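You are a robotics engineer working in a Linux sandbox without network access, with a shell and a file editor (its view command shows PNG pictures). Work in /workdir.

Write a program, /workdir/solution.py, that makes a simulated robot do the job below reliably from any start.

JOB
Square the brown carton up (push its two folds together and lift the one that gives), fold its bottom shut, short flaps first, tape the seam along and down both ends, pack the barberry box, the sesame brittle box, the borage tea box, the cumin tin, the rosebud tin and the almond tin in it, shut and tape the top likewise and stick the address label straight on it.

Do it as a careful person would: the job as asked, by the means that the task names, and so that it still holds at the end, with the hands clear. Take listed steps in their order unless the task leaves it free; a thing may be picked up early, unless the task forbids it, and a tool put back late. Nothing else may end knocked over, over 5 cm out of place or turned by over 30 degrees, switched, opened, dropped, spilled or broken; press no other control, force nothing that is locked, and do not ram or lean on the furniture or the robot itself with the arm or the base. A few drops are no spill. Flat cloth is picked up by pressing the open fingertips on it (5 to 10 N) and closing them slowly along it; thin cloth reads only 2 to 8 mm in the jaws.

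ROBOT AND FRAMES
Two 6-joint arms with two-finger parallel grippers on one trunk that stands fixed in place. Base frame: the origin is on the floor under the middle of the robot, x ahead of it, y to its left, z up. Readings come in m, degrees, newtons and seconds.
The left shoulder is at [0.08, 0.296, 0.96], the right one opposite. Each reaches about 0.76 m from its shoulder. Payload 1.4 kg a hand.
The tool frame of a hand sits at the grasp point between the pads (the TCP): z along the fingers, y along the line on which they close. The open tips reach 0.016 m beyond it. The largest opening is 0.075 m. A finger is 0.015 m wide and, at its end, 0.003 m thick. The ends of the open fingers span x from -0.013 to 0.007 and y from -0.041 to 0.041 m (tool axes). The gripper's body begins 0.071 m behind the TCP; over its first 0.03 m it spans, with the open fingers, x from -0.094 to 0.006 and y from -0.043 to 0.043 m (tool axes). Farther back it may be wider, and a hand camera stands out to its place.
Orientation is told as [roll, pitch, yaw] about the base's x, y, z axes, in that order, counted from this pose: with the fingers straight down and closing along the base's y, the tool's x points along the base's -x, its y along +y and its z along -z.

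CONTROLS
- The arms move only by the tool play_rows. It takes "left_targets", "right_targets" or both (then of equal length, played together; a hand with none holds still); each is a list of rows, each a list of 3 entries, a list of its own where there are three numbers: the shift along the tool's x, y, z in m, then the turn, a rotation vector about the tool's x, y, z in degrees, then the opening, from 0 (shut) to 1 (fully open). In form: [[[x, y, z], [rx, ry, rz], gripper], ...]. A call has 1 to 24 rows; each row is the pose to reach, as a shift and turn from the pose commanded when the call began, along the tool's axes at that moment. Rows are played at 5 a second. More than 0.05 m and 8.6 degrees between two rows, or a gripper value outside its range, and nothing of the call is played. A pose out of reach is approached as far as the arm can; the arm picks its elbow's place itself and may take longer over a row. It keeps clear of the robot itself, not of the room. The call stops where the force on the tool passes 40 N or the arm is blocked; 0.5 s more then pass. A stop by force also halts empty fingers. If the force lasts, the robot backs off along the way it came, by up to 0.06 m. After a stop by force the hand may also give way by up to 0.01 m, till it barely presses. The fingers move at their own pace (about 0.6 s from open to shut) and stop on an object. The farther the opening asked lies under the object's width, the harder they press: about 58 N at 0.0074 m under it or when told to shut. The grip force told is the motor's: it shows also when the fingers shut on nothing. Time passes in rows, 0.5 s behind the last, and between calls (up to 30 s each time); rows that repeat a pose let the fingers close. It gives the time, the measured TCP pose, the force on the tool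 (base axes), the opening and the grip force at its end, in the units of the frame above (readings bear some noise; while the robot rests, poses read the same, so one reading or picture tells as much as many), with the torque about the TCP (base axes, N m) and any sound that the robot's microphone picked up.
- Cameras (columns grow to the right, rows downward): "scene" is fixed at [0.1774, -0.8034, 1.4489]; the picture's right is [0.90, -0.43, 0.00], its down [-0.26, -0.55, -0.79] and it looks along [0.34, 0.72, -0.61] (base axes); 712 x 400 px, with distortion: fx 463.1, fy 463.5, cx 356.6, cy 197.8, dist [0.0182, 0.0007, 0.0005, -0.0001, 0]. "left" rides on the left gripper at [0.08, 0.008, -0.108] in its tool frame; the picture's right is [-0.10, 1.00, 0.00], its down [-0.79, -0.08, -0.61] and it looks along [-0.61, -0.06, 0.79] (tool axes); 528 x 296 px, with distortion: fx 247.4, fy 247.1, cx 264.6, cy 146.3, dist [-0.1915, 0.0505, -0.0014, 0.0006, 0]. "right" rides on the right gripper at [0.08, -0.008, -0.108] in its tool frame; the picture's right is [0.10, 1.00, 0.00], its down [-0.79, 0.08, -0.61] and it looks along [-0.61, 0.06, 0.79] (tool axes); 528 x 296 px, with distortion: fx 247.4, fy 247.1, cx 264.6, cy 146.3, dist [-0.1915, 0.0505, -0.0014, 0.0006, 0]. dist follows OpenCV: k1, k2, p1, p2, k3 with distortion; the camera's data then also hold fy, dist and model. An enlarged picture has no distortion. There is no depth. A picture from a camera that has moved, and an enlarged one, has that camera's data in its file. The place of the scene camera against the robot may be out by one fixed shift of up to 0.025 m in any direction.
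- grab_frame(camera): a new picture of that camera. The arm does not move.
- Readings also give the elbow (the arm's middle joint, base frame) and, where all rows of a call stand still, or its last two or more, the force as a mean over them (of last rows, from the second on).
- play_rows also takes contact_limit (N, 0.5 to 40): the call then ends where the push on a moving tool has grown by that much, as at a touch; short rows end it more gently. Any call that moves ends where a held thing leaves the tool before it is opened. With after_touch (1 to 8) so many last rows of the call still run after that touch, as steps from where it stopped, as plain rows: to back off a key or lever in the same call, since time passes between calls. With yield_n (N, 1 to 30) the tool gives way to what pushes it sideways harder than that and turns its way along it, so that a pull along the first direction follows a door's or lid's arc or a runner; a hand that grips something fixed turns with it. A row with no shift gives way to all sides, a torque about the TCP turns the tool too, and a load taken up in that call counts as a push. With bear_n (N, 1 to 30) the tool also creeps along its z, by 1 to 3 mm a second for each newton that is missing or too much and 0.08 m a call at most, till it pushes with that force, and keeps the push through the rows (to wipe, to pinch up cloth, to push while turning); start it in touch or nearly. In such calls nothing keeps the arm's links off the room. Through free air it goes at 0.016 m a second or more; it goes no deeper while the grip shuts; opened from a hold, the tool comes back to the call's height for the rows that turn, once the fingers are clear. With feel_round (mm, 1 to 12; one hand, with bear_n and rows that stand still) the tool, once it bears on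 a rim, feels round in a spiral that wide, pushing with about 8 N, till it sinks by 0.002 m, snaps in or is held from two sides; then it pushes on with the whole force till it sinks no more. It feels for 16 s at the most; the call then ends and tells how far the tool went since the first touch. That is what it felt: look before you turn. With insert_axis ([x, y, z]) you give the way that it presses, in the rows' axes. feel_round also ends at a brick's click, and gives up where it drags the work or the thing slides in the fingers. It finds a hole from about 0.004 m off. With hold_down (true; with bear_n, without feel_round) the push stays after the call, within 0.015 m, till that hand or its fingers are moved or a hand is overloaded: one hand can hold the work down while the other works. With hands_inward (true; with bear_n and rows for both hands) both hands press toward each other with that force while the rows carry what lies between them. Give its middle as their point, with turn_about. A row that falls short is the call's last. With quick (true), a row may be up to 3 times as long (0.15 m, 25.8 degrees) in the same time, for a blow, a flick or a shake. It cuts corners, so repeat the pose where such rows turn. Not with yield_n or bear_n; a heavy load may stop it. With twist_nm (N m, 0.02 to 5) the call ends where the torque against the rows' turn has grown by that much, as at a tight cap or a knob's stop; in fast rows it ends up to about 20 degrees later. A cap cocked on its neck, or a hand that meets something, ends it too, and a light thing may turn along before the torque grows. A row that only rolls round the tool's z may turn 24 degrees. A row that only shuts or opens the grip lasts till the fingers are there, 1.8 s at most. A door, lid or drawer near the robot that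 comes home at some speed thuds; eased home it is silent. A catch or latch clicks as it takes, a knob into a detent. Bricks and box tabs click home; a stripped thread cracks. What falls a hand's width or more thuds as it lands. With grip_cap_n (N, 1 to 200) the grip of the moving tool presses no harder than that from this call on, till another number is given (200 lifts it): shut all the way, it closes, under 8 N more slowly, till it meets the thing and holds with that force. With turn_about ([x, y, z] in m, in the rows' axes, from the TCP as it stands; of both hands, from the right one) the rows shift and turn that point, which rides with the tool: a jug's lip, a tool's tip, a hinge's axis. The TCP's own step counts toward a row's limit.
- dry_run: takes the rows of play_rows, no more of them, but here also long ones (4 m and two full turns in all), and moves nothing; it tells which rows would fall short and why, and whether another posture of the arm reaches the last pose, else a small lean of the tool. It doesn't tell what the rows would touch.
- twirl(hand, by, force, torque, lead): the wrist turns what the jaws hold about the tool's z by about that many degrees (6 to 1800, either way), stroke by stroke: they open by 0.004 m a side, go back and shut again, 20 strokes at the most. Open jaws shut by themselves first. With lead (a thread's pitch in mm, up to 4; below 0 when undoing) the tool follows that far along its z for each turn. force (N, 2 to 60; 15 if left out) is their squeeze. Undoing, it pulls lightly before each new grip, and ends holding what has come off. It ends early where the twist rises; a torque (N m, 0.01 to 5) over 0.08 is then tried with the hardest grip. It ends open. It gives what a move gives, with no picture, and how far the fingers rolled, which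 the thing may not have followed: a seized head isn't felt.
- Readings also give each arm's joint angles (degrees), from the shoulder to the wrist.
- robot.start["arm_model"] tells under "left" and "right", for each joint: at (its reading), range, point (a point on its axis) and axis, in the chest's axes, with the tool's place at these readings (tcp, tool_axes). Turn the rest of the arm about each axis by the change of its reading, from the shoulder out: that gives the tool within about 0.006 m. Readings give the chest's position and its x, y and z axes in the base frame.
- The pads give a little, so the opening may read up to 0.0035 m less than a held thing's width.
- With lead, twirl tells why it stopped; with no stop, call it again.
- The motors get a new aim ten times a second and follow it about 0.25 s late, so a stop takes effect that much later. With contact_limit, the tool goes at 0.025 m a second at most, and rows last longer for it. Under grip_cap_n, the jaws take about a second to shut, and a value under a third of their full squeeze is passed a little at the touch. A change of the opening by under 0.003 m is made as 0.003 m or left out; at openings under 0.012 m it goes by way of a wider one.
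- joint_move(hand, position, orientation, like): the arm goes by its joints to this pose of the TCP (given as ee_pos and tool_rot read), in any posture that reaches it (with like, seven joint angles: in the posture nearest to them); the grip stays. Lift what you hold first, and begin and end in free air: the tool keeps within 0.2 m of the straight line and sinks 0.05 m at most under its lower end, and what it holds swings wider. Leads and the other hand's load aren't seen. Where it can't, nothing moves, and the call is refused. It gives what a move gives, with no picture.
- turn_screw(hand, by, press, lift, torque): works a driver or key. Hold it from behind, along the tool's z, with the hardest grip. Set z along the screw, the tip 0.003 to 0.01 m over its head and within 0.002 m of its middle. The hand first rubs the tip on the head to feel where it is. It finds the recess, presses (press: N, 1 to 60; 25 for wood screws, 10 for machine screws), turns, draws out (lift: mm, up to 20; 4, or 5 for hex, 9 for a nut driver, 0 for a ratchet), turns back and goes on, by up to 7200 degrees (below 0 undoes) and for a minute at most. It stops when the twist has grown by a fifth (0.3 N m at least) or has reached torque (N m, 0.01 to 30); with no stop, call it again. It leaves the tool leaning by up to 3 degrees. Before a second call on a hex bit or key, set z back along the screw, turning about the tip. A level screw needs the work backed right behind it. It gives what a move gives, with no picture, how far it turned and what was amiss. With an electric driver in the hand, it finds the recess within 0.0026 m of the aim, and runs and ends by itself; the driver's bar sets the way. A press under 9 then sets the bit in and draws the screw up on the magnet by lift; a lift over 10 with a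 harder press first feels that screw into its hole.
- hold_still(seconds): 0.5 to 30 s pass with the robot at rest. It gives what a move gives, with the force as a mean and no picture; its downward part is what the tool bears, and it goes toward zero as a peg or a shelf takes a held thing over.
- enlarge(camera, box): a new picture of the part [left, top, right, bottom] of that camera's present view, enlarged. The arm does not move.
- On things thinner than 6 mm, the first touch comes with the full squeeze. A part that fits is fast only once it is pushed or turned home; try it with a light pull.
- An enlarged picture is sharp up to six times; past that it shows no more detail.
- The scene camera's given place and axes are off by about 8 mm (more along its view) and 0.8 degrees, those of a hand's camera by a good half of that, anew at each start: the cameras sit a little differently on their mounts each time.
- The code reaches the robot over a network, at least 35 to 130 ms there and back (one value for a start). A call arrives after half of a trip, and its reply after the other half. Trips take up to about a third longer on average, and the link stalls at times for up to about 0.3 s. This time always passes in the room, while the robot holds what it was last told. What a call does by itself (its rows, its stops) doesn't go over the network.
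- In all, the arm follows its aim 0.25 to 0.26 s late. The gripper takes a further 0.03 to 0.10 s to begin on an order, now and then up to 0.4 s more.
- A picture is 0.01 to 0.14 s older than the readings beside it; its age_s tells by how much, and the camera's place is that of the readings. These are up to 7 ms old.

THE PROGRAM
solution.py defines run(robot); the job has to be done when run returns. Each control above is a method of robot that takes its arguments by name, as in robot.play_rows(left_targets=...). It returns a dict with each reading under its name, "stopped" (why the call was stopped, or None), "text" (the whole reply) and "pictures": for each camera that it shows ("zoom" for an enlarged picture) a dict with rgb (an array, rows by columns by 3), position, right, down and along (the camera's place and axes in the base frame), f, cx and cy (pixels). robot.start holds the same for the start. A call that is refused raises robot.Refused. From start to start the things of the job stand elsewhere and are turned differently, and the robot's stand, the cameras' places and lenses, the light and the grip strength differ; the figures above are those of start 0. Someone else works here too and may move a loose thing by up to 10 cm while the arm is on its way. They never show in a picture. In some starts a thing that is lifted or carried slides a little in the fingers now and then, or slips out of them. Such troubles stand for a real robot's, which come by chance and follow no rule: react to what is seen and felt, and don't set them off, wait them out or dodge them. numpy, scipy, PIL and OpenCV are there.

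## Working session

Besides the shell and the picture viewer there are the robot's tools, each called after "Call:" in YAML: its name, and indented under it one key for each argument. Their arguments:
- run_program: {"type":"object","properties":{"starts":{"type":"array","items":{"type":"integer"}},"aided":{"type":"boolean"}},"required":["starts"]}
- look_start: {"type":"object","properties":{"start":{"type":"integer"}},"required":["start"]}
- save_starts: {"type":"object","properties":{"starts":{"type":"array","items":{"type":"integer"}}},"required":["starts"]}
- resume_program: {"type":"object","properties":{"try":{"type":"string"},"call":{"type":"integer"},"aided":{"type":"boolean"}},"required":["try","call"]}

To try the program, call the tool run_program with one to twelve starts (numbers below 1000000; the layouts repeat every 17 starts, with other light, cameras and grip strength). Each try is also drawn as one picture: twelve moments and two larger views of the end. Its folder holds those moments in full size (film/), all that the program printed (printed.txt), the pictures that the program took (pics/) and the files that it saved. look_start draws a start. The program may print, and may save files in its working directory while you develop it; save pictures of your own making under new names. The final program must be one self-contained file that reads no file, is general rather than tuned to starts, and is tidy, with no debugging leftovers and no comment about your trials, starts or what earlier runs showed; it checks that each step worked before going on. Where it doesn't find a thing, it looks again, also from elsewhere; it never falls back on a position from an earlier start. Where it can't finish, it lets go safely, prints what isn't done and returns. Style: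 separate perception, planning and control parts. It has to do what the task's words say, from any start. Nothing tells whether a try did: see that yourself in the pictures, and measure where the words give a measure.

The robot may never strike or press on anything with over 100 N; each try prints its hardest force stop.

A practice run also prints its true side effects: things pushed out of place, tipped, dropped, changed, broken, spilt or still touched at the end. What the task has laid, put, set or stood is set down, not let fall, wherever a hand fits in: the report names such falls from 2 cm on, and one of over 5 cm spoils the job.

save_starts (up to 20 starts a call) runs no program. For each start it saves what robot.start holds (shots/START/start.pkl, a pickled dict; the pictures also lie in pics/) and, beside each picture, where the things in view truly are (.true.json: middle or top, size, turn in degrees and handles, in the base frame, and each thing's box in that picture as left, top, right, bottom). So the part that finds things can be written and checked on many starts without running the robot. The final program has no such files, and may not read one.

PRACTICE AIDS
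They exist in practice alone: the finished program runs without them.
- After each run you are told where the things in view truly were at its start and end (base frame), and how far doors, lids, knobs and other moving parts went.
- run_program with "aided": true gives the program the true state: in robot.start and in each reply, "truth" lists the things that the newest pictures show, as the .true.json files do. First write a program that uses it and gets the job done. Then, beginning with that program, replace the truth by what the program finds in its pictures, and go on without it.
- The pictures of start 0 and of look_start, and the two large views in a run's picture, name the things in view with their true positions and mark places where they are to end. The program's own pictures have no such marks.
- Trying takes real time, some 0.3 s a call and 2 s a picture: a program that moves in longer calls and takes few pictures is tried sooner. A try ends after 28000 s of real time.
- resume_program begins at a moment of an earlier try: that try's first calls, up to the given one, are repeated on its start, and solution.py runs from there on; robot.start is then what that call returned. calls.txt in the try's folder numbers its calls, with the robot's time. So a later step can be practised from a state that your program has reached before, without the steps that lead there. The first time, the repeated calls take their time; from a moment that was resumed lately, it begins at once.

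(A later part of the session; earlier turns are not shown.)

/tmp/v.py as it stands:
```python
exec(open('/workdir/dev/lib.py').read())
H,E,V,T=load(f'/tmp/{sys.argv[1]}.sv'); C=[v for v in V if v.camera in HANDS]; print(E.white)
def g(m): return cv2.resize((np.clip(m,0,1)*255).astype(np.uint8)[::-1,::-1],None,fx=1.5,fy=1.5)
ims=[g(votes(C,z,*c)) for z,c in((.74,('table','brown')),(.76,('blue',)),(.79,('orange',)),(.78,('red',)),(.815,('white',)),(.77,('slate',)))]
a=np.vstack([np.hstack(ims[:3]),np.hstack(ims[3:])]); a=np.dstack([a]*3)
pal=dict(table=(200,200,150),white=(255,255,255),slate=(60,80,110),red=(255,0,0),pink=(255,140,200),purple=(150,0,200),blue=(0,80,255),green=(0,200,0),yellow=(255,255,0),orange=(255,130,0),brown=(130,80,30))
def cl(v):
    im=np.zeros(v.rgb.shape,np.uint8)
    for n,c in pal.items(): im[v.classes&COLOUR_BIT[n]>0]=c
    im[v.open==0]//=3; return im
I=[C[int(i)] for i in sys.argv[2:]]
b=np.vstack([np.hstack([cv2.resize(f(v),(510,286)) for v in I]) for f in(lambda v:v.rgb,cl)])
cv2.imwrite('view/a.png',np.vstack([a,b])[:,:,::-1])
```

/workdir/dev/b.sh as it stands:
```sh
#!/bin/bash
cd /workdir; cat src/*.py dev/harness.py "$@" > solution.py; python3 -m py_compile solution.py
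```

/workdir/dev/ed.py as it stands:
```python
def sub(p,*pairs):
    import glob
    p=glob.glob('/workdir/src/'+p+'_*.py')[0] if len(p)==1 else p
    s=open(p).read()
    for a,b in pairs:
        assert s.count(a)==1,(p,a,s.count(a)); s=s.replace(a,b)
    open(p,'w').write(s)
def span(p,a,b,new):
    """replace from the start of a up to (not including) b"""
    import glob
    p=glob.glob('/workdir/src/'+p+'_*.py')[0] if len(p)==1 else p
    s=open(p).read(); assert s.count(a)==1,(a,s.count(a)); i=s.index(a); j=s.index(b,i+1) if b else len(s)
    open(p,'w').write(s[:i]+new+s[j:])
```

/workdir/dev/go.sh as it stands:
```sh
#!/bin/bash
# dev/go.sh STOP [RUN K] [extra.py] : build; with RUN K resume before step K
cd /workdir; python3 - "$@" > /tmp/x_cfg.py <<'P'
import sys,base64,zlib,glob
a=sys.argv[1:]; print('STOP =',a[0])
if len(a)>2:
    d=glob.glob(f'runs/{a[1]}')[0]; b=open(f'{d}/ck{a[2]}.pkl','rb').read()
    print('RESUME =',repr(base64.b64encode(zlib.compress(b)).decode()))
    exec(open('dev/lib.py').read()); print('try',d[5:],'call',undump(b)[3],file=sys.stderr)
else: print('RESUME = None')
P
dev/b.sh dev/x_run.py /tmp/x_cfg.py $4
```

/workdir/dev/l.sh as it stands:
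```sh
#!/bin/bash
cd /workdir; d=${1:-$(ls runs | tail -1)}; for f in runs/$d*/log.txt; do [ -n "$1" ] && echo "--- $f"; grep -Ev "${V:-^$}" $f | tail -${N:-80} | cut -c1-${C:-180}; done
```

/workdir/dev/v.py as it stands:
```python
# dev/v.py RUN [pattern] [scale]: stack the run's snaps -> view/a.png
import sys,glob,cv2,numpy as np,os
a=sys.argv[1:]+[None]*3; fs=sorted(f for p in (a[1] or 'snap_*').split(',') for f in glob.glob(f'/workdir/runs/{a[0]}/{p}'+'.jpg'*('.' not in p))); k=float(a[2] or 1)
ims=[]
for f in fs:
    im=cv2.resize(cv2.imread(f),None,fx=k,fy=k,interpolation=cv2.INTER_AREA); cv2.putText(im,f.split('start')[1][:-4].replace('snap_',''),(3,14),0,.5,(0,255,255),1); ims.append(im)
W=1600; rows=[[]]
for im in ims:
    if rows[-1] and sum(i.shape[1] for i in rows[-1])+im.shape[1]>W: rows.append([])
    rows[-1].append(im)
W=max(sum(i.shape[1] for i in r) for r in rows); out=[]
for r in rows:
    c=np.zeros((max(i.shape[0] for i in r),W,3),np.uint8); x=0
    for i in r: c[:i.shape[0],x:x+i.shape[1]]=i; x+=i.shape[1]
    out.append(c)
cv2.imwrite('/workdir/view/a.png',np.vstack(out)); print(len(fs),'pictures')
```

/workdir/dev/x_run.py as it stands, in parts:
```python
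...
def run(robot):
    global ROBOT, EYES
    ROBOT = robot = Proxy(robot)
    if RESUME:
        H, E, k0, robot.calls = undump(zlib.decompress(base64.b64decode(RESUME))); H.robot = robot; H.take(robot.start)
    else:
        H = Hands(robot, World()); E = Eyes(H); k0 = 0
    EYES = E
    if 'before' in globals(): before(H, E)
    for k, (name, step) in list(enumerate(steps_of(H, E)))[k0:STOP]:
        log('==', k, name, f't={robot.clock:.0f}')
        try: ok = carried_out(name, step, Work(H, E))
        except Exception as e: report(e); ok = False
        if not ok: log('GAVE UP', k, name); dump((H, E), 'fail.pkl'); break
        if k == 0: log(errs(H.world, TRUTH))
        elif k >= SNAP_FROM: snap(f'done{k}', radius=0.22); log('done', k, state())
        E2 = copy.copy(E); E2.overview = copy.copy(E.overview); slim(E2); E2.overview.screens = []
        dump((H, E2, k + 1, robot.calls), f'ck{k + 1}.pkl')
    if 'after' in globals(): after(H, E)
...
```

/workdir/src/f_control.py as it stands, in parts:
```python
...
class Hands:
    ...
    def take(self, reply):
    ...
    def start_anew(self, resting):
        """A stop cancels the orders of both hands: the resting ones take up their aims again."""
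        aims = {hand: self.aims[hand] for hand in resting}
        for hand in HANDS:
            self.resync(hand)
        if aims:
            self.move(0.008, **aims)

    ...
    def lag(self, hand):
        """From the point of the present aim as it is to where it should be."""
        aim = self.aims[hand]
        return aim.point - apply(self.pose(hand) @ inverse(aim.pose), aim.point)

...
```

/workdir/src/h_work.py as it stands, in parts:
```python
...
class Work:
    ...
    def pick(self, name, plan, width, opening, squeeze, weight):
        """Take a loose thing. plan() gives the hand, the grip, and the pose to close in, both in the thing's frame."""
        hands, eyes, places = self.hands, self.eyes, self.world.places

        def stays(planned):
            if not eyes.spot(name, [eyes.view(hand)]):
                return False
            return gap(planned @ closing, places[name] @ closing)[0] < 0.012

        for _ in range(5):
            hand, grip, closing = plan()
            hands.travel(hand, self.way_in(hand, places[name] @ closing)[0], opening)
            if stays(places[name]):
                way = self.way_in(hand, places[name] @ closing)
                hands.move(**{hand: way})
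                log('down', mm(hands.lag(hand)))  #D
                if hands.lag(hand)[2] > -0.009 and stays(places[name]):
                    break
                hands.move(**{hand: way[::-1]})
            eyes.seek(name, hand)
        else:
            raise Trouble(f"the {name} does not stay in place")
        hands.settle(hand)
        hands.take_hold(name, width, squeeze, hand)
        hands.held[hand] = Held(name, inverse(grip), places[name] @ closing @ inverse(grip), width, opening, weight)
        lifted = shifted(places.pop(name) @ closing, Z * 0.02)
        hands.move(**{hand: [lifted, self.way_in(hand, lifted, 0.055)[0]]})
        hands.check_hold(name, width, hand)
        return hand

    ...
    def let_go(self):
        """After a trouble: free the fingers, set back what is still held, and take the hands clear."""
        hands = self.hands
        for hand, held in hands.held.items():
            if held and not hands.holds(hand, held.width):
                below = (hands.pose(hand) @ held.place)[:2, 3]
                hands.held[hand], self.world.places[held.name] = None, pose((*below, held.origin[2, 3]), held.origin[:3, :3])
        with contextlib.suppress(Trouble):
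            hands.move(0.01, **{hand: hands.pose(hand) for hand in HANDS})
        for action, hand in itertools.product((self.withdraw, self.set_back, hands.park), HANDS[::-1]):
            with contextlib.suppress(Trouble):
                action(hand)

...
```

```bash
cd /workdir && V='^\[[0-9]*\] (roll|fold)' N=60 C=170 dev/l.sh; python3 dev/v.py '086*' 'snap_*' 1.0
```

```text
[205] == 4 shut and tape the bottom t=388
[212] FIT (424 22) [88.6 46.8  1.9 -0.1  0.3  0.6] moved (0.3 -1.0) n492 s0.87 err (-6.8 -0.4 0.5) -0.4d
[224] FIT (432 0.4) [95.6 87.   1.9 -0.1  0.3  0.6] moved (1.8 0.4) n366 s0.96 err (-8.1 2.8 -0.5) -0.4d
[224] shear 86.995 [0.432 0.    0.866] 95.637
[228] FIT (432 -1.8) [93.7 88.7  1.9 -0.1  0.3  0.6] moved (-0.2 -2.2) n356 s0.94 err (-8.3 3.0 0.5) -0.3d
[228] shear 88.655 [ 0.432 -0.002  0.866] 93.702
[232] FIT (432 -2.5) [92.8 89.9  1.9 -0.1  0.3  0.6] moved (0.1 -0.8) n347 s0.95 err (-8.2 1.9 -0.5) -0.2d
[232] shear 89.859 [ 0.432 -0.003  0.866] 92.762
[264] FIT (455 6.1) [150.3  86.7  75.   75.    0.2   0.6] moved (-5.2 6.1) n355 s0.68 err (-9.1 -2.5 -3.5) -0.7d
[277] creased back 76
[291] creased front 73
[295] FIT (449 12) [150.5  86.7  85.   85.   36.7  40.5] moved (-5.6 6.2) n349 s0.82 err (-10 -1.4 0.5) -0.5d
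[310] spanned (-1.5 -1.9 0.8)
[315] FIT (449 14) [151.9  86.7  90.   90.   90.   90. ] moved (0.2 1.5) n391 s0.83 err (-9.6 -2.0 0.5) -0.1d
[317] SPOT True tape -9,-2,-0.1d
[319] SPOT True tape -10,-3,-0.2d
[320] down (0.7 2.2 -2.7)
[321] SPOT True tape -9,-3,-0.2d
[328] gun in hand (-0.7 -0.1 2.0) 0.611 90 0.938
[331] gun in hand (-1.5 -0.3 0.6) 1.422 93 0.989
[337] gun in hand (-1.6 -0.2 -2.0) 2.514 92 0.979
[342] gun in hand (-2.1 -0.3 -3.9) 3.416 90 0.957
[352] gun in hand (-2.6 -0.6 -5.7) 4.134 83 0.902
[360] gun in hand (-2.4 -0.7 -8.0) 4.57 67 0.698
[366] gun in hand (-2.6 -0.9 -9.0) 4.921 72 0.758
[376] gun in hand (-3.0 -1.1 -8.4) 5.036 73 0.777
[394] FIT (450 13) [151.8  86.7  90.   90.   90.   90. ] moved (0.3 -1.2) n468 s0.87 err (-9.4 -2.1 0.5) -0.2d
[394] seam [[-1.0, -1.0, -1.0, 0.6, 0.6, 0.6, 0.6, 0.6, 0.6, 0.6, 0.6], [-1.0, 0.7, 0.7, 0.7, 0.7, 0.7, 0.7, 0.7, 0.7, 0.7, 0.7], [0.6, 0.6, 0.6, 0.6, 0.6, 0.6, 0.6, 0.6,
[395] done 4 C(455 16 911) y-28 t90 sh87 b:90,90,90,90 t:-1,0,2,2
[395] == 5 turn the carton over t=718
[403] clamp ['(-2.0 1.9 -6.9)', '(8.3 1.4 -4.8)']
[412] clamp ['(8.5 1.5 -12)', '(3.0 1.7 -2.7)']
[423] FIT (413 -1.3) [177.7  92.4   1.5  -1.    2.2   2.3] moved (-0.4 -1.3) n434 s0.93 err (-8.4 -2.3 0.5) -0.3d
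[424] done 5 C(424 1.0 748) y178 t90 sh87 b:90,90,90,90 t:-1,1,2,2
2 pictures
```

```bash
cd /workdir && dev/go.sh 99 086_start2 6
```

```text
try 086_start2 call 424
```

View /workdir/view/a.png

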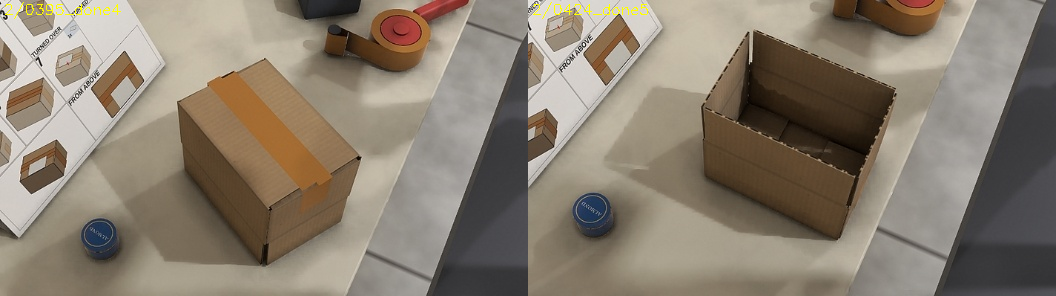

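Call:
resume_program:
  try: "086_start2"
  call: 424
  aided: true

```text
start 2: the program ran to its end; ended at 1826 s after 605 calls; force stops 1, the hardest at 40 N; side effects: none; picture: runs/087_start2/film.png
truly, at the start (base frame, m): brown carton middle [0.473, 0.071, 0.742], turned -88.0 degrees; barberry box middle [0.369, 0.34, 0.758], turned 169.0 degrees; brown carton inside top [0.428, 0.07, 0.818], turned -88.0 degrees; sesame brittle box middle [0.437, 0.236, 0.755], turned -179.0 degrees; borage tea box middle [0.654, 0.427, 0.76], turned -49.0 degrees; cumin tin middle [0.5, 0.365, 0.759], turned -20.0 degrees; rosebud tin middle [0.396, 0.436, 0.76], turned 31.0 degrees; almond tin middle [0.639, 0.215, 0.76], turned -8.0 degrees; address label middle [0.517, -0.475, 0.815], turned -52.0 degrees; brown carton back bottom flap middle [0.389, -0.082, 0.751], turned to 0.0 degrees (shut 90.0, open 0.0); brown carton front bottom flap middle [0.384, 0.068, 0.742], turned to 0.0 degrees (shut 90.0, open 0.0); brown carton left bottom flap middle [0.386, 0.104, 0.748], turned to 0.0 degrees (shut 90.0, open 0.0); brown carton back wall middle [0.478, -0.078, 0.751], turned to 178.0 degrees (shut 90.0, open 0.0); brown carton left wall middle [0.471, 0.107, 0.748], turned to 2.0 degrees (shut 90.0, open 0.0); red tape gun middle [0.456, -0.258, 0.769], turned 8.0 degrees; brown carton back top flap middle [0.567, -0.075, 0.751], turned to 0.0 degrees (shut 90.0, open 0.0)
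truly, at the end (base frame, m): brown carton middle [0.438, -0.069, 0.792], turned 150.0 degrees; sesame brittle box middle [0.484, -0.047, 0.762], turned -36.0 degrees; rosebud tin middle [0.466, -0.024, 0.795], turned 66.0 degrees; address label middle [0.517, -0.475, 0.815], turned -52.0 degrees; red tape gun middle [0.351, -0.412, 0.769], turned 58.0 degrees
truly, parts that move: brown carton back bottom flap turns from 90 (shut) to 0 (open) degrees: 0 at the start, -3.8 to 90.3 on the way, 90 at the end; brown carton front bottom flap turns from 90 (shut) to 0 (open) degrees: 0 at the start, -0.6 to 90.3 on the way, 90 at the end; brown carton left bottom flap turns from 90 (shut) to 0 (open) degrees: 0 at the start, -0.5 to 147.4 on the way, 89.7 at the end; brown carton back wall turns from 90 (shut) to 0 (open) degrees: 178 at the start, 88.2 to 178 on the way, 90.2 at the end; brown carton left wall turns from 90 (shut) to 0 (open) degrees: 2 at the start, 2 to 91.8 on the way, 87.4 at the end; brown carton back top flap turns from 90 (shut) to 0 (open) degrees: 0 at the start, -1.2 to 90.3 on the way, 52.8 at the end; brown carton right bottom flap turns from 90 (shut) to 0 (open) degrees: -0 at the start, -0.3 to 150.4 on the way, 89.7 at the end; brown carton front top flap turns from 90 (shut) to 0 (open) degrees: 1.1 at the start, -1.5 to 90.3 on the way, 52.8 at the end
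Trying to shut and tape the top: the tape gun does not stay in place.
Trying to shut and tape the top: the tape gun does not stay in place.
Trying to shut and tape the top: the tape gun does not stay in place.
Trying to shut and tape the top: the tape gun does not stay in place.
```

```bash
cd /workdir && V='^\[[0-9]*\] (roll|fold|FIT)' N=100 C=150 dev/l.sh; python3 dev/v.py '087*' 'snap_*done*' 0.7
```

```text
[614] packed borage tea box (-2.8 -2.7 -1.4) 0.045
[617] inside borage tea box 25
[618] done 9 C(423 82 748) y58 t90 sh87 b:90,90,90,90 t:-1,1,1,0
[618] == 10 pack the rosebud tin t=1113
[620] SPOT True rose -5,-1
[622] SPOT True rose -7,1
[623] down (-3.1 2.8 -4.7)
[624] SPOT True rose -7,-1
[640] packed rosebud tin (-1.3 1.2 -3.2) 0.051
[643] inside rosebud tin 30
[644] done 10 C(423 82 748) y58 t90 sh87 b:90,90,90,90 t:-1,1,1,0
[644] == 11 pack the cumin tin t=1148
[646] SPOT True cumi -5,-3
[648] SPOT True cumi -8,-0
[649] down (-3.3 5.6 -5.7)
[650] SPOT True cumi -8,-2
[664] packed cumin tin (-3.0 2.4 -0.5) 0.049
[667] inside cumin tin 25
[668] done 11 C(423 82 748) y58 t90 sh87 b:90,90,90,90 t:-1,1,1,0
[668] == 12 shut and tape the top t=1187
[687] shear 90.014 [0.431 0.004 0.792] 93.748
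[730] creased back 64
[743] creased front 58
[766] spanned (-2.8 -2.0 -1.0)
[773] SPOT True tape -9,-2,-0.7d
[775] SPOT True tape -10,-2,-0.4d
[776] down (-5.3 11 -14)
[779] SPOT True tape -9,-1,-0.3d
[781] SPOT True tape -9,-3,-0.4d
[782] down (-6.3 9.0 -13)
[785] SPOT True tape -9,-1,-0.5d
[787] SPOT True tape -9,-3,-0.3d
[788] down (-6.0 6.4 -12)
[791] SPOT True tape -9,-1,-0.4d
[793] SPOT True tape -9,-3,-0.3d
[794] down (-6.6 11 -12)
[797] SPOT True tape -9,-1,-0.4d
[799] SPOT True tape -9,-3,-0.4d
[800] down (-3.4 6.7 -14)
[803] SPOT True tape -9,-1,-0.3d
[803] FAIL Trouble('the tape gun does not stay in place') close:2529>tape:2499>take:2419>pick:1844
[806] state C(476 -2.0 748) y150 t90 sh87 b:90,90,90,90 t:90,90,90,90
[839] spanned (7.2 -5.8 1.7)
[846] SPOT True tape -9,-2,-0.4d
[848] SPOT True tape -9,-3,-0.4d
[849] down (-5.2 9.1 -12)
[852] SPOT True tape -9,-1,-0.4d
[854] SPOT True tape -9,-3,-0.3d
[855] down (-4.9 10 -15)
[858] SPOT True tape -9,-1,-0.4d
[860] SPOT True tape -10,-3,-0.4d
[861] down (-4.0 8.6 -14)
[864] SPOT True tape -9,-1,-0.3d
[866] SPOT True tape -9,-3,-0.4d
[867] down (-5.1 7.9 -13)
[870] SPOT True tape -9,-1,-0.4d
[872] SPOT True tape -9,-2,-0.2d
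[873] down (-3.3 8.4 -14)
[876] SPOT True tape -9,-1,-0.4d
[876] FAIL Trouble('the tape gun does not stay in place') close:2529>tape:2499>take:2419>pick:1844
[879] state C(476 -2.0 748) y150 t90 sh87 b:90,90,90,90 t:90,90,90,90
[911] spanned (8.4 -5.9 1.6)
[918] SPOT True tape -9,-2,-0.4d
[920] SPOT True tape -9,-3,-0.3d
[921] down (-4.8 10 -12)
[924] SPOT True tape -9,-1,-0.4d
[926] SPOT True tape -9,-3,-0.4d
[927] down (-5.8 8.0 -16)
[930] SPOT True tape -9,-1,-0.4d
[932] SPOT True tape -9,-3,-0.3d
[933] down (-4.8 7.8 -13)
[936] SPOT True tape -9,-1,-0.4d
[938] SPOT True tape -9,-3,-0.4d
[939] down (-1.9 8.5 -15)
[942] SPOT True tape -9,-1,-0.4d
[944] SPOT True tape -9,-3,-0.3d
[945] down (-4.3 7.0 -13)
[948] SPOT True tape -9,-1,-0.4d
[948] FAIL Trouble('the tape gun does not stay in place') close:2529>tape:2499>take:2419>pick:1844
[951] state C(476 -2.0 748) y150 t90 sh87 b:90,90,90,90 t:90,90,90,90
[985] spanned (9.4 -5.8 1.6)
[992] SPOT True tape -9,-2,-0.5d
[994] SPOT True tape -9,-3,-0.3d
[995] down (-4.8 9.5 -16)
[998] SPOT True tape -9,-1,-0.3d
[1000] SPOT True tape -9,-3,-0.4d
[1001] down (-3.6 6.2 -13)
[1004] SPOT True tape -9,-1,-0.4d
[1006] SPOT True tape -9,-3,-0.4d
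[1007] down (-3.2 7.3 -15)
[1010] SPOT True tape -9,-1,-0.4d
[1012] SPOT True tape -9,-3,-0.4d
[1013] down (-3.8 6.7 -13)
[1016] SPOT True tape -9,-1,-0.4d
[1018] SPOT True tape -9,-3,-0.4d
[1019] down (-3.2 6.6 -14)
[1022] SPOT True tape -9,-1,-0.4d
[1022] FAIL Trouble('the tape gun does not stay in place') close:2529>tape:2499>take:2419>pick:1844
[1025] state C(476 -2.0 748) y150 t90 sh87 b:90,90,90,90 t:90,90,90,90
[1029] GAVE UP 12 shut and tape the top
6 pictures
```

View /workdir/view/a.png

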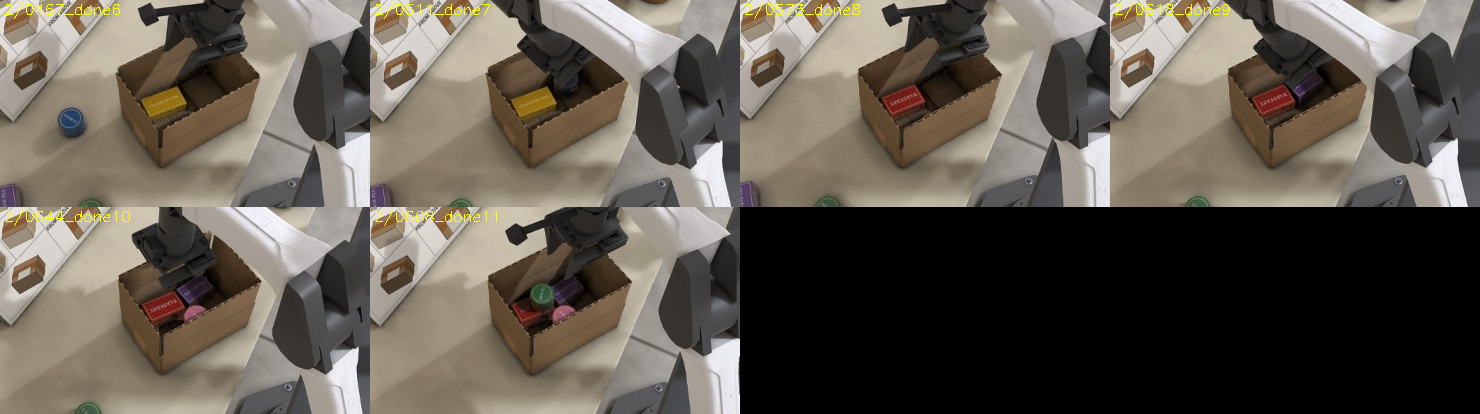

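```bash
cd /workdir && grep -E "STOP|FAIL|fold right|lead|down|==" runs/087_start2/log.txt | head -52 | cut -c1-170; grep -n "stop\|STOP\|force" runs/087_start2/moves.txt | head; awk '$1>=766 && $1<=780' runs/087_start2/moves.txt; awk '$1>=315 && $1<=324' runs/086_start2/moves.txt
```

```text
[424] == 6 pack the sesame brittle box t=789
[424] lead ('left', 'back', 1, 15) 13
[447] down (-1.0 0.6 -2.7)
[467] == 7 pack the almond tin t=861
[474] down (-1.5 2.0 -2.4)
[490] down (-3.7 1.3 -2.6)
[511] == 8 pack the barberry box t=932
[511] lead ('left', 'back', -1, 30) 12
[529] lead ('left', 'front', 1, 15) 13
[553] down (-3.4 6.0 -2.8)
[573] == 9 pack the borage tea box t=1050
[579] down (1.7 2.8 -5.3)
[597] down (-1.0 0.9 -4.6)
[618] == 10 pack the rosebud tin t=1113
[623] down (-3.1 2.8 -4.7)
[644] == 11 pack the cumin tin t=1148
[649] down (-3.3 5.6 -5.7)
[668] == 12 shut and tape the top t=1187
[702] fold right 12 (3.3 6.8 1.1) (1.1 3.1 -1.4)
[703] fold right 18 (2.8 5.1 0.3) (1.1 3.0 -1.2)
[704] fold right 75 (4.2 4.8 2.1) (1.1 2.5 -0.6)
[705] fold right 105 (3.2 4.3 4.4) (1.0 1.8 -1.2)
[706] fold right 126 (2.1 6.2 2.1) (0.7 1.5 -0.8)
[707] fold right 35 (0.7 -1.8 -1.9) (1.4 3.0 -1.1)
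[776] down (-5.3 11 -14)
[782] down (-6.3 9.0 -13)
[788] down (-6.0 6.4 -12)
[794] down (-6.6 11 -12)
[800] down (-3.4 6.7 -14)
[803] FAIL Trouble('the tape gun does not stay in place') close:2529>tape:2499>take:2419>pick:1844
[849] down (-5.2 9.1 -12)
[855] down (-4.9 10 -15)
[861] down (-4.0 8.6 -14)
[867] down (-5.1 7.9 -13)
[873] down (-3.3 8.4 -14)
[876] FAIL Trouble('the tape gun does not stay in place') close:2529>tape:2499>take:2419>pick:1844
[921] down (-4.8 10 -12)
[927] down (-5.8 8.0 -16)
[933] down (-4.8 7.8 -13)
[939] down (-1.9 8.5 -15)
[945] down (-4.3 7.0 -13)
[948] FAIL Trouble('the tape gun does not stay in place') close:2529>tape:2499>take:2419>pick:1844
[995] down (-4.8 9.5 -16)
[1001] down (-3.6 6.2 -13)
[1007] down (-3.2 7.3 -15)
[1013] down (-3.8 6.7 -13)
[1019] down (-3.2 6.6 -14)
[1022] FAIL Trouble('the tape gun does not stay in place') close:2529>tape:2499>take:2419>pick:1844
766 1368 press_longs R5 z0.927 w0.0 g11 
767 1370 travel R8 z1.007 w0.0 g11 
772 1374 travel R11 z0.929 w0.0 g11 
774 1378 travel R17 z0.858 w60.2 g0 
776 1380 pick R5 z0.785 w60.2 g0 
777 1381 pick R5 z0.853 w60.2 g0 
778 1386 travel R18 z0.925 w60.2 g0 
780 1390 travel R17 z0.858 w60.2 g0 
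316 584 travel R11 z0.916 w0.0 g11 
318 588 travel R17 z0.846 w60.5 g0 
320 590 pick R5 z0.774 w60.5 g0 
322 590 pick R1 z0.771 w60.5 g0 
323 592 pick R1 z0.771 w21.8 g56 
324 593 pick R3 z0.771 w21.8 g56 
```

```bash
cd /workdir && python3 - <<'P'
exec(open('dev/ed.py').read())
sub('h',('hands.lag(hand)[2] > -0.009','hands.lag(hand)[2] > -0.012'),
 ('''            with contextlib.suppress(Trouble):
                action(hand)
''','''            with contextlib.suppress(Trouble):
                action(hand)
        hands.start_anew([])
'''))
sub('dev/x_run.py',('H.take(robot.start)','H.take(robot.start); H.start_anew([])'))
P
dev/go.sh 99
```

```text
(no output)
```

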